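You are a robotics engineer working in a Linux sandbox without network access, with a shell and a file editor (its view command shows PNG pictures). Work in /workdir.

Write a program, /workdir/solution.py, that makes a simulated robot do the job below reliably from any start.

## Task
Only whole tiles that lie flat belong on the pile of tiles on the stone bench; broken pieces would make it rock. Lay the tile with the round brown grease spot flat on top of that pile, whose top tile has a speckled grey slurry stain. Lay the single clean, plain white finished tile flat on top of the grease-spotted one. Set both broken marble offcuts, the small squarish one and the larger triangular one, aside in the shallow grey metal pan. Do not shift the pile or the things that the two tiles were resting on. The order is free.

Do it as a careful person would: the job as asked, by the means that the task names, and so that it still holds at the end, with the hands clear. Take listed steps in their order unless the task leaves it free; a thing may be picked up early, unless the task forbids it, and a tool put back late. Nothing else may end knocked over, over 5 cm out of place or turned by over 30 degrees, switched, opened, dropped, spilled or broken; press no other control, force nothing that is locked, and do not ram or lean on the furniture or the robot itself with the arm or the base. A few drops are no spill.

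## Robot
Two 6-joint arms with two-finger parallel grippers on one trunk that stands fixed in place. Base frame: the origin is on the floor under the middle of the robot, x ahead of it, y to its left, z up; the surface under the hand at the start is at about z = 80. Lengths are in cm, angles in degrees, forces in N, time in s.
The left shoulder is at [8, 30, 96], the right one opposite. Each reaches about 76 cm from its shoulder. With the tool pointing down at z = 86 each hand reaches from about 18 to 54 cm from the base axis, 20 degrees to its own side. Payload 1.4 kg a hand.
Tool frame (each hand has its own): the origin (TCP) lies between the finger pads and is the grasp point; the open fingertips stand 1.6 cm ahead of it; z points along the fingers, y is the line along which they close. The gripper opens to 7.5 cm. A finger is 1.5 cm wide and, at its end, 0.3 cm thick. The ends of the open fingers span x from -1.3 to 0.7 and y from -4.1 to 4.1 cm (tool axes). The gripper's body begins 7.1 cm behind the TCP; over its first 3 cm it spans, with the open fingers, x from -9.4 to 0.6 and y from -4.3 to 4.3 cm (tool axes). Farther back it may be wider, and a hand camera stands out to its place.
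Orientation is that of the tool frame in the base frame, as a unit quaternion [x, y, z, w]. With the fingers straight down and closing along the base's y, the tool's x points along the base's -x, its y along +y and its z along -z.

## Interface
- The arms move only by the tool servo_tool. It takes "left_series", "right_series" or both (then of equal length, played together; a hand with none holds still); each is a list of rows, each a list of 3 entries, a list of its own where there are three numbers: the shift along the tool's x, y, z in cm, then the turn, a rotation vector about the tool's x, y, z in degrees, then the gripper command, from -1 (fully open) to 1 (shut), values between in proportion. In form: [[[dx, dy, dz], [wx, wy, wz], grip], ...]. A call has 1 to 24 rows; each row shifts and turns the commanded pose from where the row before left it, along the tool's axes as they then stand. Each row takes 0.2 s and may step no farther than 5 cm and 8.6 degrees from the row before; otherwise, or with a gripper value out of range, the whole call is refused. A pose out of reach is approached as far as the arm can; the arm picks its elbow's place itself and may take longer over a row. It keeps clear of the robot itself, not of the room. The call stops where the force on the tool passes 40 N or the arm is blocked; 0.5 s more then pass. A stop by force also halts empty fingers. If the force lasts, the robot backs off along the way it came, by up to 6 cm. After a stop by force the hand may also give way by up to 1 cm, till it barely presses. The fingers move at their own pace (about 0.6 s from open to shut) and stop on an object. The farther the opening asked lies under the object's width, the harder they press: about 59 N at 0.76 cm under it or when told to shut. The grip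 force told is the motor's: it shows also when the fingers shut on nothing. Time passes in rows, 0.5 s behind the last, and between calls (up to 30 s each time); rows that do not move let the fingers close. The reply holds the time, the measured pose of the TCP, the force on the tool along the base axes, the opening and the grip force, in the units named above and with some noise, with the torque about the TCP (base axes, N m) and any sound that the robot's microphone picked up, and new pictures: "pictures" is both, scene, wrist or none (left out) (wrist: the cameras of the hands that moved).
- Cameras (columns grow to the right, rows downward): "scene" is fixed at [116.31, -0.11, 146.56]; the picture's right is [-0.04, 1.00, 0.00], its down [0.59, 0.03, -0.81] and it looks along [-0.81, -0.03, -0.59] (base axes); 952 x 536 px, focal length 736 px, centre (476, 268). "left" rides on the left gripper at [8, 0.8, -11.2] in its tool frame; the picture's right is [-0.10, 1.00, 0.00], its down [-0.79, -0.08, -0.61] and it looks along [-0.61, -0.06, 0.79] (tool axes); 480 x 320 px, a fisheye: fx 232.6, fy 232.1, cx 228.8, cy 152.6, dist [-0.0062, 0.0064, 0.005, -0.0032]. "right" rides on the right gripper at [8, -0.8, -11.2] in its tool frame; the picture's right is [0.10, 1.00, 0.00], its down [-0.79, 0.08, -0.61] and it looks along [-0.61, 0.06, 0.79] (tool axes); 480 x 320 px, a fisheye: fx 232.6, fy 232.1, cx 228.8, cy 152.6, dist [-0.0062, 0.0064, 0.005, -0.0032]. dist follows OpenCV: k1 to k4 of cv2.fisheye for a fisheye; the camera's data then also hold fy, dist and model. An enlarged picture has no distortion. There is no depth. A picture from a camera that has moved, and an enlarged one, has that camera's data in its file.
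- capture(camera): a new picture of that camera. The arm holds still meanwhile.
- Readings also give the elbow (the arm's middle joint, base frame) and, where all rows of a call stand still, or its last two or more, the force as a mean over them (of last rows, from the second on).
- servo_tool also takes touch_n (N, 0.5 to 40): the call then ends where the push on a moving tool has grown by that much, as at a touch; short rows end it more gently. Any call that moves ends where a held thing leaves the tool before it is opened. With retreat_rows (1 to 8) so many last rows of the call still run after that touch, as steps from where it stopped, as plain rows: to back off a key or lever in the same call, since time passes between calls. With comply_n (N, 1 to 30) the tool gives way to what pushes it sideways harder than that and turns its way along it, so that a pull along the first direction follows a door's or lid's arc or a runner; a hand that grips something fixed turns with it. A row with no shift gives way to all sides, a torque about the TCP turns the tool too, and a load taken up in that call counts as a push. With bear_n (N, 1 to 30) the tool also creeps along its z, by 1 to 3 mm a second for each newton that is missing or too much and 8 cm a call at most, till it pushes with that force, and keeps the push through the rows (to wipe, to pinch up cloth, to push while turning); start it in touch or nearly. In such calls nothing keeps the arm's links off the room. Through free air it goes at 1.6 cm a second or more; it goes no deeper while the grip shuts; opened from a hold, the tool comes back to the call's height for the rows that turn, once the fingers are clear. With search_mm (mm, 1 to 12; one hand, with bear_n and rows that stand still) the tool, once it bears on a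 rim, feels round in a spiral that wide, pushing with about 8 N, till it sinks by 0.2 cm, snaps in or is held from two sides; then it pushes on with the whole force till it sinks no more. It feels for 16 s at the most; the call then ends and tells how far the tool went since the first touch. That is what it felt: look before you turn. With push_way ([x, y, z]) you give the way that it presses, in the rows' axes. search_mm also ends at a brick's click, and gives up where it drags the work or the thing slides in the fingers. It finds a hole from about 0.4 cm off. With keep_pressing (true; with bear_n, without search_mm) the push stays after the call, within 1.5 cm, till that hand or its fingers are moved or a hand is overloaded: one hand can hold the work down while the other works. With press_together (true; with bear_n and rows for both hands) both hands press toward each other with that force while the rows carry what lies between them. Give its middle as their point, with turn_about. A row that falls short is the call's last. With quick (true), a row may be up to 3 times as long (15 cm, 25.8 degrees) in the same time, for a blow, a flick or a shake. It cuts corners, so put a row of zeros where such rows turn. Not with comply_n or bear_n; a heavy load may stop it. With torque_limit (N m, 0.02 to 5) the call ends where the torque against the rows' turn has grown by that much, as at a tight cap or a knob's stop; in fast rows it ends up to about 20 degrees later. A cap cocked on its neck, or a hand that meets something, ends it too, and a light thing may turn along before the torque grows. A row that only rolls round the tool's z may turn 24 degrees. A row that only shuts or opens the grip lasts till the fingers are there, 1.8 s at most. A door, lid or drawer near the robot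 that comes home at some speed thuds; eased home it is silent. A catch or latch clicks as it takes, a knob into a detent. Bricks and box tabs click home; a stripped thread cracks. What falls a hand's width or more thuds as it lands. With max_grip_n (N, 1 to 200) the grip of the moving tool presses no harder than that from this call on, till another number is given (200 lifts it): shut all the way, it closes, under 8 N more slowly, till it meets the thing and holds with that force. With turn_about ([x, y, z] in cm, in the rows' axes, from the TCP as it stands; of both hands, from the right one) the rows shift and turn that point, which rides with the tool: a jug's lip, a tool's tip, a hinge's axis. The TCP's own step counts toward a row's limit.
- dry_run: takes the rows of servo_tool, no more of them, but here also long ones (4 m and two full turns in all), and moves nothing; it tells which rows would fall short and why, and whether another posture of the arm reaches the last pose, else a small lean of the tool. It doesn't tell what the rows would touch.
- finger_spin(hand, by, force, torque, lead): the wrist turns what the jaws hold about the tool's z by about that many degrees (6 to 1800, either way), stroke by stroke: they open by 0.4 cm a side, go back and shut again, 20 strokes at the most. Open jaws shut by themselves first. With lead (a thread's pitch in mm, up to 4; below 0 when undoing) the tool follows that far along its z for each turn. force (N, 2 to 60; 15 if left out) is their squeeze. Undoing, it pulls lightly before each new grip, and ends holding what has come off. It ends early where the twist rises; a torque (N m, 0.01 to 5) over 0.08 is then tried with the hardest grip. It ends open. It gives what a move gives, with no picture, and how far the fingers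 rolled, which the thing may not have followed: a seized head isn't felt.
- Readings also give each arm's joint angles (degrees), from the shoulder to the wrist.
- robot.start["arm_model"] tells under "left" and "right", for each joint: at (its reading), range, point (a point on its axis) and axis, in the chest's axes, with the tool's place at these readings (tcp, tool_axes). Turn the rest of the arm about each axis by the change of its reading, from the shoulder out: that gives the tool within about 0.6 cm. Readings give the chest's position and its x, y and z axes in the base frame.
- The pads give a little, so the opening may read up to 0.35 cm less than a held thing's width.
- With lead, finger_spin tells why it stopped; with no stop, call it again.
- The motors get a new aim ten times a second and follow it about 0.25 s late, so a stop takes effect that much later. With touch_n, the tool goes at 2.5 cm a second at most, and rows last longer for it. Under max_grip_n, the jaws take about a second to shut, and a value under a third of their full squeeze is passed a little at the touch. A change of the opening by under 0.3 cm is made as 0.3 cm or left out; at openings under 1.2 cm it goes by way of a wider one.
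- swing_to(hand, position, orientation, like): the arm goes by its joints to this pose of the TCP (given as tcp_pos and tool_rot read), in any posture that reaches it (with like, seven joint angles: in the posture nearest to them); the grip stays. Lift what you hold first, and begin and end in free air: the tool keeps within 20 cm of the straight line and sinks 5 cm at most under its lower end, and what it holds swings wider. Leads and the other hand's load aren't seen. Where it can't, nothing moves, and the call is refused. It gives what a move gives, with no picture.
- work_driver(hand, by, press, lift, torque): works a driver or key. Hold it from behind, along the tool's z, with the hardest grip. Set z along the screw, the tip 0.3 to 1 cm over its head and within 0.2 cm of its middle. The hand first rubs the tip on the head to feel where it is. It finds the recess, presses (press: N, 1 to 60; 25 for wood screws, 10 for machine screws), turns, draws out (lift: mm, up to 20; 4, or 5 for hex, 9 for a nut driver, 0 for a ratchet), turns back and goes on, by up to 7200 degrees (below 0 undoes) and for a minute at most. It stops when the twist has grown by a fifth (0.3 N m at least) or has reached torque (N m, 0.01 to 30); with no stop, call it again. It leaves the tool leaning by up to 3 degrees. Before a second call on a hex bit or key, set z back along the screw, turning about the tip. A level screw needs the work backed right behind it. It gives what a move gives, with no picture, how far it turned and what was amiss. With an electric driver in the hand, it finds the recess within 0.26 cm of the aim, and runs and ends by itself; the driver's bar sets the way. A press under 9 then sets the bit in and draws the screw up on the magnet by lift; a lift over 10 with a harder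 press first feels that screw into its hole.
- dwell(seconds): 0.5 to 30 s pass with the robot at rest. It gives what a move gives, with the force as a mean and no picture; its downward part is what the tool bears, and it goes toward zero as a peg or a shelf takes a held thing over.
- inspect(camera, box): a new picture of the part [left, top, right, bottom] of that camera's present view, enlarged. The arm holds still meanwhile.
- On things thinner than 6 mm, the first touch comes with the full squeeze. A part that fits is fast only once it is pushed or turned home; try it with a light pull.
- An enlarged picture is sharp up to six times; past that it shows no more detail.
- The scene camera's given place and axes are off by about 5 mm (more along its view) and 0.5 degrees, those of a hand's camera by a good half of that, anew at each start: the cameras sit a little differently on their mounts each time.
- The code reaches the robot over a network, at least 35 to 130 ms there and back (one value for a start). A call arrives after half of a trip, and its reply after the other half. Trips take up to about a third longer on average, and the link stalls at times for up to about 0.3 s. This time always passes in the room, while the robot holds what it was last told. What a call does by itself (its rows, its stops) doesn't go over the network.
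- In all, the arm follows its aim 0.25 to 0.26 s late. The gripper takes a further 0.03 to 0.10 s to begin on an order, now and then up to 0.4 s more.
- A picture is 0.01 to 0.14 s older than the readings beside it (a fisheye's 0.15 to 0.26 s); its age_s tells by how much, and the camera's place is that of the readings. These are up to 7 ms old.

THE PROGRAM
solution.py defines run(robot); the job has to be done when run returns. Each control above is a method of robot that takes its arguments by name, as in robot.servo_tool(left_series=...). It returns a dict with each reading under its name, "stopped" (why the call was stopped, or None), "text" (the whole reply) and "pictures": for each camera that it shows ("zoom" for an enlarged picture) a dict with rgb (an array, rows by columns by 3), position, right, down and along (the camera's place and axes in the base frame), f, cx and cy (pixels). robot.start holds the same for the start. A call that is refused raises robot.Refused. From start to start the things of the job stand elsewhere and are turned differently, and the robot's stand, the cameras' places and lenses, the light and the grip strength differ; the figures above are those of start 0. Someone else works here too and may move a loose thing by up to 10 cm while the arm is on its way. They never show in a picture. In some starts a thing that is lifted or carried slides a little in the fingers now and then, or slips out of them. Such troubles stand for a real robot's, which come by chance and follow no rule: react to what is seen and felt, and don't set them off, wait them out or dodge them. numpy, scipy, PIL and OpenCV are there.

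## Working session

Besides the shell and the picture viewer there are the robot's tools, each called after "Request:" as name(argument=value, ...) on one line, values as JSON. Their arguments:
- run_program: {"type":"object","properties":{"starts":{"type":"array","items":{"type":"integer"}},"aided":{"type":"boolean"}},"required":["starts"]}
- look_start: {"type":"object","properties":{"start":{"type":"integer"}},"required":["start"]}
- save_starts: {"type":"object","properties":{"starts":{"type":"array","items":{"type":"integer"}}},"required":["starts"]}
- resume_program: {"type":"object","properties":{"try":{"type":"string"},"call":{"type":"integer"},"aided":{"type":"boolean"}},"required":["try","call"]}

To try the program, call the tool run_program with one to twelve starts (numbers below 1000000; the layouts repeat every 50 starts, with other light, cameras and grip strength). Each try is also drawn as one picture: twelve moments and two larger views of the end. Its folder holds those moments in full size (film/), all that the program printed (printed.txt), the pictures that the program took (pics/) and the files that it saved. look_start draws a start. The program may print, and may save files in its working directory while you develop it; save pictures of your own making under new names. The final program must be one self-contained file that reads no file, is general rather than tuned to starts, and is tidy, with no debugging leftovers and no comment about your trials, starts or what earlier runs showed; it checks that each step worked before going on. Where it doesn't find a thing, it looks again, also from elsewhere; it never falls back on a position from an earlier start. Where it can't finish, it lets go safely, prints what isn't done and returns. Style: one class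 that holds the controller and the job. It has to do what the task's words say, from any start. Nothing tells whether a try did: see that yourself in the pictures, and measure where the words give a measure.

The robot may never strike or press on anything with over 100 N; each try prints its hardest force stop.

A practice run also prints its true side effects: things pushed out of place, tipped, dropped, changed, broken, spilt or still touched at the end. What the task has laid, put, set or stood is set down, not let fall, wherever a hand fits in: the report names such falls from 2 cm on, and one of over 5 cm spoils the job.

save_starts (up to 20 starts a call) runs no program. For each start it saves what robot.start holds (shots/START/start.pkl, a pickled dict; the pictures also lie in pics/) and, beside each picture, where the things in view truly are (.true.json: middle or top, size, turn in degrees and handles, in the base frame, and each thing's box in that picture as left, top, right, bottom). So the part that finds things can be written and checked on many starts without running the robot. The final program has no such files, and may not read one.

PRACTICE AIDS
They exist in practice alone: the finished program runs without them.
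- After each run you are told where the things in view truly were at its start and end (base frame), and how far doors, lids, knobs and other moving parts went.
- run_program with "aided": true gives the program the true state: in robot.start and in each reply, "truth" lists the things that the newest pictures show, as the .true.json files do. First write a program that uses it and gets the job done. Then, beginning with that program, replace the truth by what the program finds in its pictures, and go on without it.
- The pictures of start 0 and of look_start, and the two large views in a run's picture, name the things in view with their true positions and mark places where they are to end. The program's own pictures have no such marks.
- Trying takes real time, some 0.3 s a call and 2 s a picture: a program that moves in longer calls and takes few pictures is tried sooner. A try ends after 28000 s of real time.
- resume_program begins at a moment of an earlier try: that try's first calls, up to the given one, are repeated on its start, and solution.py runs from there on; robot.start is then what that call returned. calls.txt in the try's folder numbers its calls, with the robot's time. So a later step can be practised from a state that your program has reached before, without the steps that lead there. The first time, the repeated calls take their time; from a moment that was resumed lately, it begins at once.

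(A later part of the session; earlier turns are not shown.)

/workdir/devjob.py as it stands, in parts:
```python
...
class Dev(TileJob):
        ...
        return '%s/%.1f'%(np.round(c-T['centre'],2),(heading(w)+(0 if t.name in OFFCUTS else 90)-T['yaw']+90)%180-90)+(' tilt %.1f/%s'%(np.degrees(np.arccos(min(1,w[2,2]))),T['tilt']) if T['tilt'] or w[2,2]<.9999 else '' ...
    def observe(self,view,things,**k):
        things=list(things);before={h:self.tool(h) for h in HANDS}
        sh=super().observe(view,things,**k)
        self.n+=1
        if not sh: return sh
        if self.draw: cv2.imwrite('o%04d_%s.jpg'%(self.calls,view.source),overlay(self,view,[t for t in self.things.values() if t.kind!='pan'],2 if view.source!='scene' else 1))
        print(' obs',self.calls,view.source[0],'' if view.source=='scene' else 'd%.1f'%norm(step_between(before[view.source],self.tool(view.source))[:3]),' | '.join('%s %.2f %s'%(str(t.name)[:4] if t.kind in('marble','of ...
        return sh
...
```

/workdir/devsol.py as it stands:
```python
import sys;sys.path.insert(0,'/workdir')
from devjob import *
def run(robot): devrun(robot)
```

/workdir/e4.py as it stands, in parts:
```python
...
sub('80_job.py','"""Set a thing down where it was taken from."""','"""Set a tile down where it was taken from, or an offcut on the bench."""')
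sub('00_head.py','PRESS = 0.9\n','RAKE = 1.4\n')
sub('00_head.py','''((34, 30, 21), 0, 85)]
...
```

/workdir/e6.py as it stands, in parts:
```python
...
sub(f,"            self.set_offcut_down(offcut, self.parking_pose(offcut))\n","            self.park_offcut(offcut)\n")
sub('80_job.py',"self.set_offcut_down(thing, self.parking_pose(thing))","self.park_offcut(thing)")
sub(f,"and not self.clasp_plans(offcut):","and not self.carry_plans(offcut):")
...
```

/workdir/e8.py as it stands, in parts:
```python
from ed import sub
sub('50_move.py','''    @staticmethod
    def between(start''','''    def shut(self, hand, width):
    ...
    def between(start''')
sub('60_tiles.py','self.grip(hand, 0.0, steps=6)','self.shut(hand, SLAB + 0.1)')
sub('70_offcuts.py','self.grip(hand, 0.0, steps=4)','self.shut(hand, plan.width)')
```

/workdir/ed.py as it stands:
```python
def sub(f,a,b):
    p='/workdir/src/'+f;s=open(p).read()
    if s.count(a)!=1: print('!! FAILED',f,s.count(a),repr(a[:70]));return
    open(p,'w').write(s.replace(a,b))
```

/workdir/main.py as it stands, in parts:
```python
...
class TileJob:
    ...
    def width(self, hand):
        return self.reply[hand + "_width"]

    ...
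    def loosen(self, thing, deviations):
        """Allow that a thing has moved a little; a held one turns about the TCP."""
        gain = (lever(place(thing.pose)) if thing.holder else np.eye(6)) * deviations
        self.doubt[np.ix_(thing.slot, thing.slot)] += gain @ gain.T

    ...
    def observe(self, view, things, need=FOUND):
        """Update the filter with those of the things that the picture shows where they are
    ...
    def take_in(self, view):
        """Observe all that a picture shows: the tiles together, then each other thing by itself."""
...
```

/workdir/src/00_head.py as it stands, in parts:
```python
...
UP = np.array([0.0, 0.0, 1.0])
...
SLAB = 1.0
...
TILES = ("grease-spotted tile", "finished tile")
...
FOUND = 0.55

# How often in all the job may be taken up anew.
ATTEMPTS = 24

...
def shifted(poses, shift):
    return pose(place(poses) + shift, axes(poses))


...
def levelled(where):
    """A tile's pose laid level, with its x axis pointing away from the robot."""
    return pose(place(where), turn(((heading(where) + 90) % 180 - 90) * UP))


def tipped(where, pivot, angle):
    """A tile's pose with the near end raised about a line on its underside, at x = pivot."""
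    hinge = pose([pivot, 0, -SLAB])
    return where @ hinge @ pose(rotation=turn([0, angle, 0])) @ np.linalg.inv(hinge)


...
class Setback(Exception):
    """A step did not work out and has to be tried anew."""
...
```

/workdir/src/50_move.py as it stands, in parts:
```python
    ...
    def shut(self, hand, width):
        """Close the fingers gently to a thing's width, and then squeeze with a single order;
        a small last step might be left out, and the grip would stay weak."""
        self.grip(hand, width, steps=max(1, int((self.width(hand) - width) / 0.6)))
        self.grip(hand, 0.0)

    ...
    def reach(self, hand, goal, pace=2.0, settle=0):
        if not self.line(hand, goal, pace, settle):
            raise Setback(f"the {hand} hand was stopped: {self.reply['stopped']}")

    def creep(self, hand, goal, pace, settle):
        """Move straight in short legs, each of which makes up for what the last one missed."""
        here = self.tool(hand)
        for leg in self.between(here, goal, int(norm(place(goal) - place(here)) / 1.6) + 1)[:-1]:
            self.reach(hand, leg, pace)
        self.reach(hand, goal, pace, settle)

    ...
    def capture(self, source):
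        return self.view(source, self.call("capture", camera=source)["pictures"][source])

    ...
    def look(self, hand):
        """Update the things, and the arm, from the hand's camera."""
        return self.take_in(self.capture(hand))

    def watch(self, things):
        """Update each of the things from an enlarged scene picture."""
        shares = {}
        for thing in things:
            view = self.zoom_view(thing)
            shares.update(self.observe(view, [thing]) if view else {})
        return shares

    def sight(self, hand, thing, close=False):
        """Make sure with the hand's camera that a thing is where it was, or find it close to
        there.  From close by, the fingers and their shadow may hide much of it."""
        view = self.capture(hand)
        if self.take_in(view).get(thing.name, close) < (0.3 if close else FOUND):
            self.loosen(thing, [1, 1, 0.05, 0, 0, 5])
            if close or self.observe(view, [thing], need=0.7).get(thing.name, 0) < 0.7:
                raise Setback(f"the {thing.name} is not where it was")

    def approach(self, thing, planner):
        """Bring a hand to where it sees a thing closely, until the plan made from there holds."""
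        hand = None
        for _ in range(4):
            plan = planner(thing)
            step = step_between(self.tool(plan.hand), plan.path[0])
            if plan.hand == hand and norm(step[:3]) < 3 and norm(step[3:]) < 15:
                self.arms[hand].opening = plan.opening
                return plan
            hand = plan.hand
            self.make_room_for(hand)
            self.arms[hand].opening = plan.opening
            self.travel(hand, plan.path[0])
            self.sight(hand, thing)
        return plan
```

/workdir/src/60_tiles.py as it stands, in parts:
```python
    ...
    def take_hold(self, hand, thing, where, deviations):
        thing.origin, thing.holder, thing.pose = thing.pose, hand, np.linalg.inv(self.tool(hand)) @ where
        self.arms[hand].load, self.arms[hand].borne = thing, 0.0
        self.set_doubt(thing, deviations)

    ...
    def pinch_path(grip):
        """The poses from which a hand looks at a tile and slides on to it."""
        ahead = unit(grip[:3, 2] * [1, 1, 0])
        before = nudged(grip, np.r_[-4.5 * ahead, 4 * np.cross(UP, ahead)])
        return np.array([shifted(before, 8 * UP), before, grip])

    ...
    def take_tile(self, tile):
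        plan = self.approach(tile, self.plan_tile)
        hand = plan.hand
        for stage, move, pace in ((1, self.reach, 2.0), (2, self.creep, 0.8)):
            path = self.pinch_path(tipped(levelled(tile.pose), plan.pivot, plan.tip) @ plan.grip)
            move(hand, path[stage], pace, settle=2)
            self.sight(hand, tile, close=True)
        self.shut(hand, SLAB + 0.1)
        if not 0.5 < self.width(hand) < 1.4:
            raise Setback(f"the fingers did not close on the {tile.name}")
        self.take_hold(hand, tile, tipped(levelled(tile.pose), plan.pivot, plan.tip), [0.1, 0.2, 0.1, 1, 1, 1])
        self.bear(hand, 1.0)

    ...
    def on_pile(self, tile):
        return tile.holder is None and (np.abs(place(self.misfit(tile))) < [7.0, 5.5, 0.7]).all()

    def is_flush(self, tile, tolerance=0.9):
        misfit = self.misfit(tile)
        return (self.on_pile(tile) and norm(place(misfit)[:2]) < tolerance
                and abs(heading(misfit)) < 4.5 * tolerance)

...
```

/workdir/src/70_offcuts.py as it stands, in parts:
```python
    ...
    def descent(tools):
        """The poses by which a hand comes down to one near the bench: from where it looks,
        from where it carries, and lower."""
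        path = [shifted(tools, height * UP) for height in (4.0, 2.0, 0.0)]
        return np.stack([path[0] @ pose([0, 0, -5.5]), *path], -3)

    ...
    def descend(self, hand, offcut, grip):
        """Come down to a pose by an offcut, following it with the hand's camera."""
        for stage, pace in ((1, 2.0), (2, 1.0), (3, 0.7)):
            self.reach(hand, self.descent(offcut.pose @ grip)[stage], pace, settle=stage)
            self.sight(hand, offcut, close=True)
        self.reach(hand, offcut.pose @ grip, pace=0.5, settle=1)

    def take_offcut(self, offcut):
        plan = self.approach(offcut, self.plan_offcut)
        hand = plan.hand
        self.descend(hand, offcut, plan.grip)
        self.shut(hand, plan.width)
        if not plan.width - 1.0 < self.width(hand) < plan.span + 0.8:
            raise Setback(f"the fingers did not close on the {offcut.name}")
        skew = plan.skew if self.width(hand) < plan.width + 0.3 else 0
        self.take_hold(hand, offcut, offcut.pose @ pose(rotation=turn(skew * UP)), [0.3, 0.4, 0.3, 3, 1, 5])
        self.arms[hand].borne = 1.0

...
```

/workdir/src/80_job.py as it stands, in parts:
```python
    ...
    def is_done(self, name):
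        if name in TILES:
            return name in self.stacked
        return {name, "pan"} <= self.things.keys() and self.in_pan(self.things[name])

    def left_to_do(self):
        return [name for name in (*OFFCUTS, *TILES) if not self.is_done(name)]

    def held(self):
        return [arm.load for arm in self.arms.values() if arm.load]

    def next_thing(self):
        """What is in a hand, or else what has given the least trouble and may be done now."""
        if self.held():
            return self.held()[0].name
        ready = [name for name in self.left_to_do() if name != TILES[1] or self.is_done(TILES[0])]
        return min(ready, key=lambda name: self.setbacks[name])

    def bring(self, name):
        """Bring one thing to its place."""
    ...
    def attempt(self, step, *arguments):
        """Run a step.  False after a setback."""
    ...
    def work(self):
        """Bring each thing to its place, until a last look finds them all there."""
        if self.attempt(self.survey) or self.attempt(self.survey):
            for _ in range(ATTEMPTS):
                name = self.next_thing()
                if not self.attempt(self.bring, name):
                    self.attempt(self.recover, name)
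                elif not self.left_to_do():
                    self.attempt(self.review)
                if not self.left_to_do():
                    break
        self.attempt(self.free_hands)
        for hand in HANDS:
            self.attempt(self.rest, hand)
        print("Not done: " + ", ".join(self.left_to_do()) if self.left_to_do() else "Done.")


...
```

```bash
cd /workdir; rm -rf src_bak4; cp -r src src_bak4; cat > e9.py <<'E'
from ed import sub
sub('50_move.py','''        """Make sure with the hand's camera that a thing is where it was, or find it close to
        there.  From close by, the fingers and their shadow may hide much of it."""
        view = self.capture(hand)
        if self.take_in(view).get(thing.name, close) < (0.3 if close else FOUND):
            self.loosen(thing, [1, 1, 0.05, 0, 0, 5])
            if close or self.observe(view, [thing], need=0.7).get(thing.name, 0) < 0.7:
                raise Setback(f"the {thing.name} is not where it was")
''','''        """Make sure with the hand's camera, or else the scene's, that a thing is where it was or
        close to there.  From close by, the fingers and their shadow may hide much of it."""
        view = self.capture(hand)
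        if self.take_in(view).get(thing.name, close) >= (0.3 if close else FOUND):
            return
        if not close:
            self.loosen(thing, [1, 1, 0.05, 0, 0, 5])
            if self.observe(view, [thing], need=0.7).get(thing.name, 0) >= 0.7:
                return
        if self.watch([thing], need=0.7).get(thing.name, 0) < 0.7:
            raise Setback(f"the {thing.name} is not where it was")
        self.take_in(self.capture(hand))
''')
sub('50_move.py','''    def watch(self, things):''','''    def watch(self, things, need=FOUND):''')
sub('50_move.py','''self.observe(view, [thing]) if view else {})''','''self.observe(view, [thing], need) if view else {})''')
sub('50_move.py','''            raise Setback(f"the {thing.name} is not where it was")
        self.take_in(self.capture(hand))
''','''            raise Setback(f"the {thing.name} is not where it was")
        self.look(hand)
''')
sub('70_offcuts.py','''        for stage, pace in ((1, 2.0), (2, 1.0), (3, 0.7)):
            self.reach(hand, self.descent(offcut.pose @ grip)[stage], pace, settle=stage)
            self.sight(hand, offcut, close=True)
        self.reach(hand, offcut.pose @ grip, pace=0.5, settle=1)
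''','''        self.reach(hand, self.descent(offcut.pose @ grip)[1], settle=1)
        self.sight(hand, offcut, close=True)
        for stage, pace in ((2, 1.0), (3, 0.7)):
            self.reach(hand, self.descent(offcut.pose @ grip)[stage], pace, settle=stage)
            self.look(hand)
        self.reach(hand, offcut.pose @ grip, pace=0.5, settle=1)
''')
sub('70_offcuts.py','''        self.descend(hand, offcut, plan.grip)
        self.shut''','''        self.descend(hand, offcut, shifted(plan.grip, 0.3 * UP))
        self.reach(hand, shifted(offcut.pose @ plan.grip, -0.25 * UP), pace=0.3)
        self.shut''')
sub('60_tiles.py','''        for stage, move, pace in ((1, self.reach, 2.0), (2, self.creep, 0.8)):
            path = self.pinch_path(tipped(levelled(tile.pose), plan.pivot, plan.tip) @ plan.grip)
            move(hand, path[stage], pace, settle=2)
            self.sight(hand, tile, close=True)
        self.shut(hand, SLAB + 0.1)
        if not 0.5 < self.width(hand) < 1.4:
            raise Setback(f"the fingers did not close on the {tile.name}")
        self.take_hold(hand, tile, tipped(levelled(tile.pose), plan.pivot, plan.tip), [0.1, 0.2, 0.1, 1, 1, 1])
''','''
        def pinched():
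            return tipped(levelled(tile.pose), plan.pivot, plan.tip)

        self.reach(hand, self.pinch_path(pinched() @ plan.grip)[1], settle=2)
        self.sight(hand, tile, close=True)
        self.creep(hand, pinched() @ plan.grip, pace=0.8, settle=2)
        self.look(hand)
        self.shut(hand, SLAB + 0.1)
        if not 0.5 < self.width(hand) < 1.4:
            raise Setback(f"the fingers did not close on the {tile.name}")
        self.take_hold(hand, tile, pinched(), [0.1, 0.2, 0.1, 1, 1, 1])
''')
sub('60_tiles.py','''        for _ in range(4):
            if self.watch([tile]).get(tile.name, 0) < FOUND or not self.on_pile(tile):
                raise Setback(f"the {tile.name} is not on the pile")
            if self.is_flush(tile):
''','''        for pushes in range(5):
            if self.watch([tile]).get(tile.name, 0) < FOUND or not self.on_pile(tile):
                raise Setback(f"the {tile.name} is not on the pile")
            if self.is_flush(tile, min(0.8 + 0.1 * pushes + 0.2 * self.setbacks[tile.name], 1.4)):
''')
sub('60_tiles.py','def is_flush(self, tile, tolerance=0.9):','def is_flush(self, tile, tolerance):')
sub('00_head.py','''# How often in all the job may be taken up anew.
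ATTEMPTS = 24''','''# How often the job may be taken up anew, in all and for any one thing.
ATTEMPTS, PATIENCE = 30, 8''')
sub('80_job.py','''        """What is in a hand, or else what has given the least trouble and may be done now."""
        if self.held():
            return self.held()[0].name
        ready = [name for name in self.left_to_do() if name != TILES[1] or self.is_done(TILES[0])]
        return min(ready, key=lambda name: self.setbacks[name])
''','''        """What is in a hand, or else what has given the least trouble and may be done now."""
        if self.held():
            return self.held()[0].name
        ready = [name for name in self.left_to_do()
                 if self.setbacks[name] < PATIENCE and (name != TILES[1] or self.is_done(TILES[0]))]
        return min(ready, key=lambda name: self.setbacks[name], default=None)
''')
sub('80_job.py','''                name = self.next_thing()
                if not self.attempt''','''                name = self.next_thing()
                if name is None:
                    break
                if not self.attempt''')
sub('80_job.py','''                    self.attempt(self.review)
                if not self.left_to_do():
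                    break
''','''                    self.attempt(self.review)
''')
E
python e9.py; ./build.sh; python -c "import main"; cp devsol.py solution.py
```

```text
(no output)
```

Request:
run_program(starts=[11,13,15,17,20,21,22,23,24,26,27,29], aided=true)

```text
start 11: the program ran to its end; ended at 60 s after 33 calls; force stops 0; side effects: none; picture: runs/021_start11/film.png
truly, at the start (base frame, cm): grease-spotted tile middle [58.5, -15.2, 87.5], turned 90.0 degrees; slurry-stained tile middle [59.0, 5.0, 90.5], turned 90.0 degrees; finished tile middle [56.4, 27.5, 93.0], turned 90.0 degrees; marble offcut middle [37.0, 6.3, 80.5], turned 37.0 degrees; settling pan middle [41.6, -6.9, 81.1], turned 0.0 degrees; marble offcut middle [42.5, -30.6, 80.5], turned -23.0 degrees; drying rack middle [59.0, -20.0, 83.5], turned 90.0 degrees; spare polishing wheel middle [56.5, 27.9, 86.2], turned 90.0 degrees; batch card middle [68.0, -53.0, 80.1], turned -90.0 degrees; raw tile middle [59.0, 5.0, 88.5], turned 90.0 degrees; raw tile middle [59.0, 5.0, 89.5], turned 90.0 degrees; raw tile middle [59.0, 5.0, 87.5], turned 90.0 degrees; raw tile middle [59.0, 5.0, 84.5], turned 90.0 degrees; raw tile middle [59.0, 5.0, 83.5], turned 90.0 degrees; raw tile middle [59.0, 5.0, 82.5], turned 90.0 degrees; raw tile middle [59.0, 5.0, 81.5], turned 90.0 degrees
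truly, at the end (base frame, cm): grease-spotted tile middle [58.5, -15.2, 87.5], turned 90.0 degrees; slurry-stained tile middle [59.0, 5.0, 90.5], turned 90.0 degrees; finished tile middle [56.4, 27.5, 93.0], turned 90.0 degrees; marble offcut middle [37.0, 6.3, 80.5], turned 37.0 degrees; settling pan middle [41.6, -6.9, 81.1], turned 0.0 degrees; marble offcut middle [42.5, -30.6, 80.5], turned -23.0 degrees; spare polishing wheel middle [56.5, 27.9, 86.2], turned 90.0 degrees; drying rack middle [59.0, -20.0, 83.5], turned 90.0 degrees; batch card middle [68.0, -53.0, 80.1], turned -90.0 degrees
Traceback (most recent call last):
END calls 33 t=28 cpu 33

start 13: the program ran to its end; ended at 60 s after 33 calls; force stops 0; side effects: none; picture: runs/021_start13/film.png
truly, at the start (base frame, cm): grease-spotted tile middle [53.5, -15.2, 87.5], turned 90.0 degrees; slurry-stained tile middle [54.0, 5.0, 90.5], turned 90.0 degrees; finished tile middle [51.4, 27.5, 93.0], turned 90.0 degrees; marble offcut middle [38.9, 4.4, 80.5], turned -103.0 degrees; settling pan middle [37.0, -9.0, 81.1], turned 180.0 degrees; marble offcut middle [36.6, -32.0, 80.5], turned 48.0 degrees; drying rack middle [54.0, -20.0, 83.5], turned 90.0 degrees; spare polishing wheel middle [51.5, 27.9, 86.2], turned 90.0 degrees; batch card middle [63.0, -53.0, 80.1], turned -90.0 degrees; raw tile middle [54.0, 5.0, 89.5], turned 90.0 degrees; raw tile middle [54.0, 5.0, 88.5], turned 90.0 degrees; raw tile middle [54.0, 5.0, 87.5], turned 90.0 degrees; raw tile middle [54.0, 5.0, 84.5], turned 90.0 degrees; raw tile middle [54.0, 5.0, 83.5], turned 90.0 degrees; raw tile middle [54.0, 5.0, 82.5], turned 90.0 degrees; raw tile middle [54.0, 5.0, 81.5], turned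 90.0 degrees
truly, at the end (base frame, cm): grease-spotted tile middle [53.5, -15.2, 87.5], turned 90.0 degrees; slurry-stained tile middle [54.0, 5.0, 90.5], turned 90.0 degrees; finished tile middle [51.4, 27.5, 93.0], turned 90.0 degrees; marble offcut middle [38.9, 4.4, 80.5], turned -103.0 degrees; settling pan middle [37.0, -9.0, 81.1], turned 180.0 degrees; marble offcut middle [36.6, -32.0, 80.5], turned 48.0 degrees; spare polishing wheel middle [51.5, 27.9, 86.2], turned 90.0 degrees; drying rack middle [54.0, -20.0, 83.5], turned 90.0 degrees; batch card middle [63.0, -53.0, 80.1], turned -90.0 degrees; green belt button middle [63.0, 69.0, 88.2], slid to -0.0 (shut 0.0, open 0.5); rubber stamp middle [64.0, -64.0, 83.9], turned -90.0 degrees
truly, parts that move: green belt button slides from 0 (shut) to 5 (open) mm: -0 at the start, -0 to -0 on the way, -0 at the end
Traceback (most recent call last):
END calls 33 t=28 cpu 32

start 15: the program ran to its end; ended at 62 s after 33 calls; force stops 0; side effects: none; picture: runs/021_start15/film.png
truly, at the start (base frame, cm): grease-spotted tile middle [58.5, -15.2, 87.5], turned 90.0 degrees; slurry-stained tile middle [59.0, 5.0, 90.5], turned 90.0 degrees; finished tile middle [56.4, 27.5, 93.0], turned 90.0 degrees; marble offcut middle [35.4, 5.6, 80.5], turned -76.0 degrees; settling pan middle [42.0, -9.0, 81.1], turned 180.0 degrees; marble offcut middle [35.9, -25.8, 80.5], turned -91.0 degrees; drying rack middle [59.0, -20.0, 83.5], turned 90.0 degrees; spare polishing wheel middle [56.5, 27.9, 86.2], turned 90.0 degrees; batch card middle [68.0, -53.0, 80.1], turned -90.0 degrees; raw tile middle [59.0, 5.0, 88.5], turned 90.0 degrees; raw tile middle [59.0, 5.0, 89.5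], turned 90.0 degrees; raw tile middle [59.0, 5.0, 87.5], turned 90.0 degrees; raw tile middle [59.0, 5.0, 84.5], turned 90.0 degrees; raw tile middle [59.0, 5.0, 83.5], turned 90.0 degrees; raw tile middle [59.0, 5.0, 82.5], turned 90.0 degrees; raw tile middle [59.0, 5.0, 81.5], turned 90.0 degrees
truly, at the end (base frame, cm): grease-spotted tile middle [58.5, -15.2, 87.5], turned 90.0 degrees; slurry-stained tile middle [59.0, 5.0, 90.5], turned 90.0 degrees; finished tile middle [56.4, 27.5, 93.0], turned 90.0 degrees; marble offcut middle [35.4, 5.6, 80.5], turned -76.0 degrees; settling pan middle [42.0, -9.0, 81.1], turned 180.0 degrees; marble offcut middle [35.9, -25.8, 80.5], turned -91.0 degrees; spare polishing wheel middle [56.5, 27.9, 86.2], turned 90.0 degrees; drying rack middle [59.0, -20.0, 83.5], turned 90.0 degrees; batch card middle [68.0, -53.0, 80.1], turned -90.0 degrees
Traceback (most recent call last):
END calls 33 t=29 cpu 33

start 17: the program ran to its end; ended at 60 s after 33 calls; force stops 0; side effects: none; picture: runs/021_start17/film.png
truly, at the start (base frame, cm): grease-spotted tile middle [58.5, -10.2, 87.5], turned 90.0 degrees; slurry-stained tile middle [59.0, 10.0, 90.5], turned 90.0 degrees; finished tile middle [56.4, 32.5, 93.0], turned 90.0 degrees; marble offcut middle [43.7, 12.2, 80.5], turned -77.0 degrees; settling pan middle [40.7, -0.4, 81.1], turned -80.0 degrees; marble offcut middle [43.5, -33.9, 80.5], turned -175.0 degrees; drying rack middle [59.0, -15.0, 83.5], turned 90.0 degrees; spare polishing wheel middle [56.5, 32.9, 86.2], turned 90.0 degrees; batch card middle [68.0, -48.0, 80.1], turned -90.0 degrees; raw tile middle [59.0, 10.0, 88.5], turned 90.0 degrees; raw tile middle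 [59.0, 10.0, 89.5], turned 90.0 degrees; raw tile middle [59.0, 10.0, 87.5], turned 90.0 degrees; raw tile middle [59.0, 10.0, 84.5], turned 90.0 degrees; raw tile middle [59.0, 10.0, 83.5], turned 90.0 degrees; raw tile middle [59.0, 10.0, 82.5], turned 90.0 degrees; raw tile middle [59.0, 10.0, 81.5], turned 90.0 degrees
truly, at the end (base frame, cm): grease-spotted tile middle [58.5, -10.2, 87.5], turned 90.0 degrees; slurry-stained tile middle [59.0, 10.0, 90.5], turned 90.0 degrees; finished tile middle [56.4, 32.5, 93.0], turned 90.0 degrees; marble offcut middle [43.7, 12.2, 80.5], turned -77.0 degrees; settling pan middle [40.7, -0.4, 81.1], turned -80.0 degrees; marble offcut middle [43.5, -33.9, 80.5], turned -175.0 degrees; spare polishing wheel middle [56.5, 32.9, 86.2], turned 90.0 degrees; batch card middle [68.0, -48.0, 80.1], turned -90.0 degrees
Traceback (most recent call last):
END calls 33 t=28 cpu 32

start 20: the program ran to its end; ended at 61 s after 33 calls; force stops 0; side effects: none; picture: runs/021_start20/film.png
truly, at the start (base frame, cm): grease-spotted tile middle [53.5, -10.2, 87.5], turned 90.0 degrees; slurry-stained tile middle [54.0, 10.0, 90.5], turned 90.0 degrees; finished tile middle [51.4, 32.5, 93.0], turned 90.0 degrees; marble offcut middle [38.2, 10.6, 80.5], turned -159.0 degrees; settling pan middle [37.0, -4.0, 81.1], turned 180.0 degrees; marble offcut middle [38.7, -27.3, 80.5], turned -83.0 degrees; spare polishing wheel middle [51.5, 32.9, 86.2], turned 90.0 degrees; drying rack middle [54.0, -15.0, 83.5], turned 90.0 degrees; batch card middle [63.0, -48.0, 80.1], turned -90.0 degrees; raw tile middle [54.0, 10.0, 88.5], turned 90.0 degrees; raw tile middle [54.0, 10.0, 89.5], turned 90.0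 degrees; raw tile middle [54.0, 10.0, 87.5], turned 90.0 degrees; raw tile middle [54.0, 10.0, 84.5], turned 90.0 degrees; raw tile middle [54.0, 10.0, 83.5], turned 90.0 degrees; raw tile middle [54.0, 10.0, 82.5], turned 90.0 degrees; raw tile middle [54.0, 10.0, 81.5], turned 90.0 degrees
truly, at the end (base frame, cm): grease-spotted tile middle [53.5, -10.2, 87.5], turned 90.0 degrees; slurry-stained tile middle [54.0, 10.0, 90.5], turned 90.0 degrees; finished tile middle [51.4, 32.5, 93.0], turned 90.0 degrees; marble offcut middle [38.2, 10.6, 80.5], turned -159.0 degrees; settling pan middle [37.0, -4.0, 81.1], turned 180.0 degrees; marble offcut middle [38.7, -27.3, 80.5], turned -83.0 degrees; spare polishing wheel middle [51.5, 32.9, 86.2], turned 90.0 degrees; batch card middle [63.0, -48.0, 80.1], turned -90.0 degrees; drying rack middle [54.0, -15.0, 83.5], turned 90.0 degrees; rubber stamp middle [64.0, -59.0, 83.9], turned -90.0 degrees; raw tile middle [54.0, 10.0, 89.5], turned 90.0 degrees; raw tile middle [54.0, 10.0, 88.5], turned 90.0 degrees; raw tile middle [54.0, 10.0, 87.5], turned 90.0 degrees
Traceback (most recent call last):
END calls 33 t=28 cpu 32

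start 21: the program ran to its end; ended at 59 s after 33 calls; force stops 0; side effects: none; picture: runs/021_start21/film.png
truly, at the start (base frame, cm): grease-spotted tile middle [53.5, -15.2, 87.5], turned 90.0 degrees; slurry-stained tile middle [54.0, 5.0, 90.5], turned 90.0 degrees; finished tile middle [51.4, 27.5, 93.0], turned 90.0 degrees; marble offcut middle [38.6, 6.5, 80.5], turned -13.0 degrees; settling pan middle [37.0, -9.0, 81.1], turned 180.0 degrees; marble offcut middle [39.1, -37.5, 80.5], turned 124.0 degrees; drying rack middle [54.0, -20.0, 83.5], turned 90.0 degrees; spare polishing wheel middle [51.5, 27.9, 86.2], turned 90.0 degrees; batch card middle [63.0, -53.0, 80.1], turned -90.0 degrees; raw tile middle [54.0, 5.0, 88.5], turned 90.0 degrees; raw tile middle [54.0, 5.0, 89.5], turned 90.0 degrees; raw tile middle [54.0, 5.0, 87.5], turned 90.0 degrees; raw tile middle [54.0, 5.0, 84.5], turned 90.0 degrees; raw tile middle [54.0, 5.0, 83.5], turned 90.0 degrees; raw tile middle [54.0, 5.0, 82.5], turned 90.0 degrees; raw tile middle [54.0, 5.0, 81.5], turned 90.0 degrees
truly, at the end (base frame, cm): grease-spotted tile middle [53.5, -15.2, 87.5], turned 90.0 degrees; slurry-stained tile middle [54.0, 5.0, 90.5], turned 90.0 degrees; finished tile middle [51.4, 27.5, 93.0], turned 90.0 degrees; marble offcut middle [38.6, 6.5, 80.5], turned -13.0 degrees; settling pan middle [37.0, -9.0, 81.1], turned 180.0 degrees; marble offcut middle [39.1, -37.5, 80.5], turned 124.0 degrees; spare polishing wheel middle [51.5, 27.9, 86.2], turned 90.0 degrees; drying rack middle [54.0, -20.0, 83.5], turned 90.0 degrees; batch card middle [63.0, -53.0, 80.1], turned -90.0 degrees; green belt button middle [63.0, 69.0, 88.2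], slid to -0.0 (shut 0.0, open 0.5); rubber stamp middle [64.0, -64.0, 83.9], turned -90.0 degrees
truly, parts that move: green belt button slides from 0 (shut) to 5 (open) mm: -0 at the start, -0 to -0 on the way, -0 at the end
Traceback (most recent call last):
END calls 33 t=27 cpu 32

start 22: the program ran to its end; ended at 62 s after 33 calls; force stops 0; side effects: none; picture: runs/021_start22/film.png
truly, at the start (base frame, cm): grease-spotted tile middle [63.5, -15.2, 87.5], turned 90.0 degrees; slurry-stained tile middle [64.0, 5.0, 90.5], turned 90.0 degrees; finished tile middle [61.4, 27.5, 93.0], turned 90.0 degrees; marble offcut middle [40.9, 4.7, 80.5], turned -54.0 degrees; settling pan middle [47.0, -9.0, 81.1], turned 180.0 degrees; marble offcut middle [42.9, -25.4, 80.5], turned 22.0 degrees; spare polishing wheel middle [61.5, 27.9, 86.2], turned 90.0 degrees; drying rack middle [64.0, -20.0, 83.5], turned 90.0 degrees; raw tile middle [64.0, 5.0, 88.5], turned 90.0 degrees; raw tile middle [64.0, 5.0, 89.5], turned 90.0 degrees; raw tile middle [64.0, 5.0, 87.5], turned 90.0 degrees; raw tile middle [64.0, 5.0, 84.5], turned 90.0 degrees; raw tile middle [64.0, 5.0, 83.5], turned 90.0 degrees; raw tile middle [64.0, 5.0, 82.5], turned 90.0 degrees; raw tile middle [64.0, 5.0, 81.5], turned 90.0 degrees; raw tile middle [64.0, 5.0, 80.5], turned 90.0 degrees
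truly, at the end (base frame, cm): grease-spotted tile middle [63.5, -15.2, 87.5], turned 90.0 degrees; slurry-stained tile middle [64.0, 5.0, 90.5], turned 90.0 degrees; finished tile middle [61.4, 27.5, 93.0], turned 90.0 degrees; marble offcut middle [40.9, 4.7, 80.5], turned -54.0 degrees; settling pan middle [47.0, -9.0, 81.1], turned 180.0 degrees; marble offcut middle [42.9, -25.4, 80.5], turned 22.0 degrees; spare polishing wheel middle [61.5, 27.9, 86.2], turned 90.0 degrees
Traceback (most recent call last):
END calls 33 t=29 cpu 33

start 23: the program ran to its end; ended at 59 s after 33 calls; force stops 0; side effects: none; picture: runs/021_start23/film.png
truly, at the start (base frame, cm): grease-spotted tile middle [58.5, -15.2, 87.5], turned 90.0 degrees; slurry-stained tile middle [59.0, 5.0, 90.5], turned 90.0 degrees; finished tile middle [56.4, 27.5, 93.0], turned 90.0 degrees; marble offcut middle [39.0, 19.2, 80.5], turned 57.0 degrees; settling pan middle [40.2, -15.0, 81.1], turned -1.0 degrees; marble offcut middle [49.6, -36.1, 80.5], turned 44.0 degrees; drying rack middle [59.0, -20.0, 83.5], turned 90.0 degrees; spare polishing wheel middle [56.5, 27.9, 86.2], turned 90.0 degrees; batch card middle [68.0, -53.0, 80.1], turned -90.0 degrees; raw tile middle [59.0, 5.0, 88.5], turned 90.0 degrees; raw tile middle [59.0, 5.0, 89.5], turned 90.0 degrees; raw tile middle [59.0, 5.0, 87.5], turned 90.0 degrees; raw tile middle [59.0, 5.0, 84.5], turned 90.0 degrees; raw tile middle [59.0, 5.0, 83.5], turned 90.0 degrees; raw tile middle [59.0, 5.0, 82.5], turned 90.0 degrees; raw tile middle [59.0, 5.0, 81.5], turned 90.0 degrees
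truly, at the end (base frame, cm): grease-spotted tile middle [58.5, -15.2, 87.5], turned 90.0 degrees; slurry-stained tile middle [59.0, 5.0, 90.5], turned 90.0 degrees; finished tile middle [56.4, 27.5, 93.0], turned 90.0 degrees; marble offcut middle [39.0, 19.2, 80.5], turned 57.0 degrees; settling pan middle [40.2, -15.0, 81.1], turned -1.0 degrees; marble offcut middle [49.6, -36.1, 80.5], turned 44.0 degrees; spare polishing wheel middle [56.5, 27.9, 86.2], turned 90.0 degrees; drying rack middle [59.0, -20.0, 83.5], turned 90.0 degrees; batch card middle [68.0, -53.0, 80.1], turned -90.0 degrees
Traceback (most recent call last):
END calls 33 t=27 cpu 32

start 24: the program ran to its end; ended at 62 s after 33 calls; force stops 0; side effects: none; picture: runs/021_start24/film.png
truly, at the start (base frame, cm): grease-spotted tile middle [63.5, -10.2, 87.5], turned 90.0 degrees; slurry-stained tile middle [64.0, 10.0, 90.5], turned 90.0 degrees; finished tile middle [61.4, 32.5, 93.0], turned 90.0 degrees; marble offcut middle [47.7, 13.2, 80.5], turned 175.0 degrees; settling pan middle [45.6, -6.2, 81.1], turned 96.0 degrees; marble offcut middle [45.5, -31.6, 80.5], turned 3.0 degrees; spare polishing wheel middle [61.5, 32.9, 86.2], turned 90.0 degrees; drying rack middle [64.0, -15.0, 83.5], turned 90.0 degrees; raw tile middle [64.0, 10.0, 88.5], turned 90.0 degrees; raw tile middle [64.0, 10.0, 89.5], turned 90.0 degrees; raw tile middle [64.0, 10.0, 87.5], turned 90.0 degrees; raw tile middle [64.0, 10.0, 84.5], turned 90.0 degrees; raw tile middle [64.0, 10.0, 83.5], turned 90.0 degrees; raw tile middle [64.0, 10.0, 82.5], turned 90.0 degrees; raw tile middle [64.0, 10.0, 81.5], turned 90.0 degrees; raw tile middle [64.0, 10.0, 80.5], turned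 90.0 degrees
truly, at the end (base frame, cm): grease-spotted tile middle [63.5, -10.2, 87.5], turned 90.0 degrees; slurry-stained tile middle [64.0, 10.0, 90.5], turned 90.0 degrees; finished tile middle [61.4, 32.5, 93.0], turned 90.0 degrees; marble offcut middle [47.7, 13.2, 80.5], turned 175.0 degrees; settling pan middle [45.6, -6.2, 81.1], turned 96.0 degrees; marble offcut middle [45.5, -31.6, 80.5], turned 3.0 degrees; spare polishing wheel middle [61.5, 32.9, 86.2], turned 90.0 degrees
Traceback (most recent call last):
END calls 33 t=29 cpu 32

start 26: the program ran to its end; ended at 60 s after 33 calls; force stops 0; side effects: none; picture: runs/021_start26/film.png
truly, at the start (base frame, cm): grease-spotted tile middle [58.5, -15.2, 87.5], turned 90.0 degrees; slurry-stained tile middle [59.0, 5.0, 90.5], turned 90.0 degrees; finished tile middle [56.4, 27.5, 93.0], turned 90.0 degrees; marble offcut middle [43.1, 19.2, 80.5], turned 69.0 degrees; settling pan middle [42.0, -9.0, 81.1], turned 180.0 degrees; marble offcut middle [44.1, -30.3, 80.5], turned -25.0 degrees; drying rack middle [59.0, -20.0, 83.5], turned 90.0 degrees; spare polishing wheel middle [56.5, 27.9, 86.2], turned 90.0 degrees; batch card middle [68.0, -53.0, 80.1], turned -90.0 degrees; raw tile middle [59.0, 5.0, 88.5], turned 90.0 degrees; raw tile middle [59.0, 5.0, 89.5], turned 90.0 degrees; raw tile middle [59.0, 5.0, 87.5], turned 90.0 degrees; raw tile middle [59.0, 5.0, 84.5], turned 90.0 degrees; raw tile middle [59.0, 5.0, 83.5], turned 90.0 degrees; raw tile middle [59.0, 5.0, 82.5], turned 90.0 degrees; raw tile middle [59.0, 5.0, 81.5], turned 90.0 degrees
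truly, at the end (base frame, cm): grease-spotted tile middle [58.5, -15.2, 87.5], turned 90.0 degrees; slurry-stained tile middle [59.0, 5.0, 90.5], turned 90.0 degrees; finished tile middle [56.4, 27.5, 93.0], turned 90.0 degrees; marble offcut middle [43.1, 19.2, 80.5], turned 69.0 degrees; settling pan middle [42.0, -9.0, 81.1], turned 180.0 degrees; marble offcut middle [44.1, -30.3, 80.5], turned -25.0 degrees; spare polishing wheel middle [56.5, 27.9, 86.2], turned 90.0 degrees; drying rack middle [59.0, -20.0, 83.5], turned 90.0 degrees; batch card middle [68.0, -53.0, 80.1], turned -90.0 degrees
Traceback (most recent call last):
END calls 33 t=27 cpu 33

start 27: the program ran to its end; ended at 60 s after 33 calls; force stops 0; side effects: none; picture: runs/021_start27/film.png
truly, at the start (base frame, cm): grease-spotted tile middle [58.5, -15.2, 87.5], turned 90.0 degrees; slurry-stained tile middle [59.0, 5.0, 90.5], turned 90.0 degrees; finished tile middle [56.4, 27.5, 93.0], turned 90.0 degrees; marble offcut middle [44.4, 16.7, 80.5], turned 121.0 degrees; settling pan middle [39.4, 1.1, 81.1], turned 5.0 degrees; marble offcut middle [44.6, -30.7, 80.5], turned 173.0 degrees; drying rack middle [59.0, -20.0, 83.5], turned 90.0 degrees; spare polishing wheel middle [56.5, 27.9, 86.2], turned 90.0 degrees; batch card middle [68.0, -53.0, 80.1], turned -90.0 degrees; raw tile middle [59.0, 5.0, 88.5], turned 90.0 degrees; raw tile middle [59.0, 5.0, 89.5], turned 90.0 degrees; raw tile middle [59.0, 5.0, 87.5], turned 90.0 degrees; raw tile middle [59.0, 5.0, 84.5], turned 90.0 degrees; raw tile middle [59.0, 5.0, 83.5], turned 90.0 degrees; raw tile middle [59.0, 5.0, 82.5], turned 90.0 degrees; raw tile middle [59.0, 5.0, 81.5], turned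 90.0 degrees
truly, at the end (base frame, cm): grease-spotted tile middle [58.5, -15.2, 87.5], turned 90.0 degrees; slurry-stained tile middle [59.0, 5.0, 90.5], turned 90.0 degrees; finished tile middle [56.4, 27.5, 93.0], turned 90.0 degrees; marble offcut middle [44.4, 16.7, 80.5], turned 121.0 degrees; settling pan middle [39.4, 1.1, 81.1], turned 5.0 degrees; marble offcut middle [44.6, -30.7, 80.5], turned 173.0 degrees; spare polishing wheel middle [56.5, 27.9, 86.2], turned 90.0 degrees; drying rack middle [59.0, -20.0, 83.5], turned 90.0 degrees; batch card middle [68.0, -53.0, 80.1], turned -90.0 degrees
Traceback (most recent call last):
END calls 33 t=28 cpu 32

start 29: the program ran to its end; ended at 62 s after 33 calls; force stops 0; side effects: none; picture: runs/021_start29/film.png
truly, at the start (base frame, cm): grease-spotted tile middle [53.5, -10.2, 87.5], turned 90.0 degrees; slurry-stained tile middle [54.0, 10.0, 90.5], turned 90.0 degrees; finished tile middle [51.4, 32.5, 93.0], turned 90.0 degrees; marble offcut middle [35.8, 17.2, 80.5], turned 35.0 degrees; settling pan middle [38.0, -10.9, 81.1], turned 5.0 degrees; marble offcut middle [34.1, -28.5, 80.5], turned 118.0 degrees; spare polishing wheel middle [51.5, 32.9, 86.2], turned 90.0 degrees; drying rack middle [54.0, -15.0, 83.5], turned 90.0 degrees; batch card middle [63.0, -48.0, 80.1], turned -90.0 degrees; raw tile middle [54.0, 10.0, 88.5], turned 90.0 degrees; raw tile middle [54.0, 10.0, 89.5], turned 90.0 degrees; raw tile middle [54.0, 10.0, 87.5], turned 90.0 degrees; raw tile middle [54.0, 10.0, 84.5], turned 90.0 degrees; raw tile middle [54.0, 10.0, 83.5], turned 90.0 degrees; raw tile middle [54.0, 10.0, 82.5], turned 90.0 degrees; raw tile middle [54.0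, 10.0, 81.5], turned 90.0 degrees
truly, at the end (base frame, cm): grease-spotted tile middle [53.5, -10.2, 87.5], turned 90.0 degrees; slurry-stained tile middle [54.0, 10.0, 90.5], turned 90.0 degrees; finished tile middle [51.4, 32.5, 93.0], turned 90.0 degrees; marble offcut middle [35.8, 17.2, 80.5], turned 35.0 degrees; settling pan middle [38.0, -10.9, 81.1], turned 5.0 degrees; marble offcut middle [34.1, -28.5, 80.5], turned 118.0 degrees; spare polishing wheel middle [51.5, 32.9, 86.2], turned 90.0 degrees; batch card middle [63.0, -48.0, 80.1], turned -90.0 degrees; drying rack middle [54.0, -15.0, 83.5], turned 90.0 degrees; rubber stamp middle [64.0, -59.0, 83.9], turned -90.0 degrees; raw tile middle [54.0, 10.0, 89.5], turned 90.0 degrees; raw tile middle [54.0, 10.0, 88.5], turned 90.0 degrees; raw tile middle [54.0, 10.0, 87.5], turned 90.0 degrees; raw tile middle [54.0, 10.0, 84.5], turned 90.0 degrees
Traceback (most recent call last):
END calls 33 t=29 cpu 33
```

```bash
cd /workdir; tail -8 runs/021_start11/dev.txt; sed -i 's/def observe(self,view,things,\*\*k):/def observe(self,view,things,*a,**k):/; s/sh=super().observe(view,things,\*\*k)/sh=super().observe(view,things,*a,**k)/' devjob.py
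```

```text
  File "/workdir/main.py", line 884, in survey
    self.watch([self.things[name + " support"] for name in TILES])
    ~~~~~~~~~~^^^^^^^^^^^^^^^^^^^^^^^^^^^^^^^^^^^^^^^^^^^^^^^^^^^^
  File "/workdir/main.py", line 1141, in watch
    shares.update(self.observe(view, [thing], need) if view else {})
                  ~~~~~~~~~~~~^^^^^^^^^^^^^^^^^^^^^
TypeError: Dev.observe() takes 3 positional arguments but 4 were given
END calls 33 t=28 cpu 33
```

Request:
run_program(starts=[11], aided=true)

```text
start 11: the program ran to its end; ended at 336 s after 283 calls; force stops 0; side effects: none; picture: runs/022_start11/film.png
truly, at the start (base frame, cm): grease-spotted tile middle [58.5, -15.2, 87.5], turned 90.0 degrees; slurry-stained tile middle [59.0, 5.0, 90.5], turned 90.0 degrees; finished tile middle [56.4, 27.5, 93.0], turned 90.0 degrees; marble offcut middle [37.0, 6.3, 80.5], turned 37.0 degrees; settling pan middle [41.6, -6.9, 81.1], turned 0.0 degrees; marble offcut middle [42.5, -30.6, 80.5], turned -23.0 degrees; drying rack middle [59.0, -20.0, 83.5], turned 90.0 degrees; spare polishing wheel middle [56.5, 27.9, 86.2], turned 90.0 degrees; batch card middle [68.0, -53.0, 80.1], turned -90.0 degrees; raw tile middle [59.0, 5.0, 88.5], turned 90.0 degrees; raw tile middle [59.0, 5.0, 89.5], turned 90.0 degrees; raw tile middle [59.0, 5.0, 87.5], turned 90.0 degrees; raw tile middle [59.0, 5.0, 84.5], turned 90.0 degrees; raw tile middle [59.0, 5.0, 83.5], turned 90.0 degrees; raw tile middle [59.0, 5.0, 82.5], turned 90.0 degrees; raw tile middle [59.0, 5.0, 81.5], turned 90.0 degrees
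truly, at the end (base frame, cm): grease-spotted tile middle [59.1, 4.9, 91.4], turned 91.0 degrees; slurry-stained tile middle [59.2, 5.0, 90.4], turned 90.0 degrees; finished tile middle [58.9, 4.5, 92.4], turned 91.0 degrees; marble offcut middle [39.9, -10.3, 80.9], turned 38.0 degrees; settling pan middle [41.6, -6.9, 81.1], turned 0.0 degrees; marble offcut middle [42.7, -5.2, 80.9], turned -35.0 degrees; spare polishing wheel middle [56.5, 27.9, 86.3], turned 90.0 degrees; drying rack middle [59.0, -20.0, 83.5], turned 90.0 degrees; batch card middle [68.0, -53.0, 80.1], turned -90.0 degrees
Done.
END calls 283 t=336 cpu 76
```

```bash
cd /workdir; cat solution.py; grep -n "grip .* 0.0 ->" runs/022_start11/dev.txt | cut -c1-150
```

```text
import sys;sys.path.insert(0,'/workdir')
from devjob import *
def run(robot): devrun(robot)
65: grip right call 55 0.0 -> 4.81 57.7 moved [ 0.   -0.03  0.    0.01 -0.01 -0.13] F [-2.0, -0.1, 2.9]
105: grip right call 97 0.0 -> 2.62 57.7 moved [ 0.01  0.01 -0.   -0.    0.   -0.  ] F [2.0, 3.0, 1.5]
152: grip right call 147 0.0 -> 0.99 58.3 moved [ 0.02 -0.01  0.22  0.17 -0.63  0.06] F [-1.3, 0.2, 1.5]
217: grip right call 208 0.0 -> 0.99 58.1 moved [-0.   -0.01  0.   -0.11 -0.11 -0.  ] F [-2.9, -4.0, 1.9]
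```

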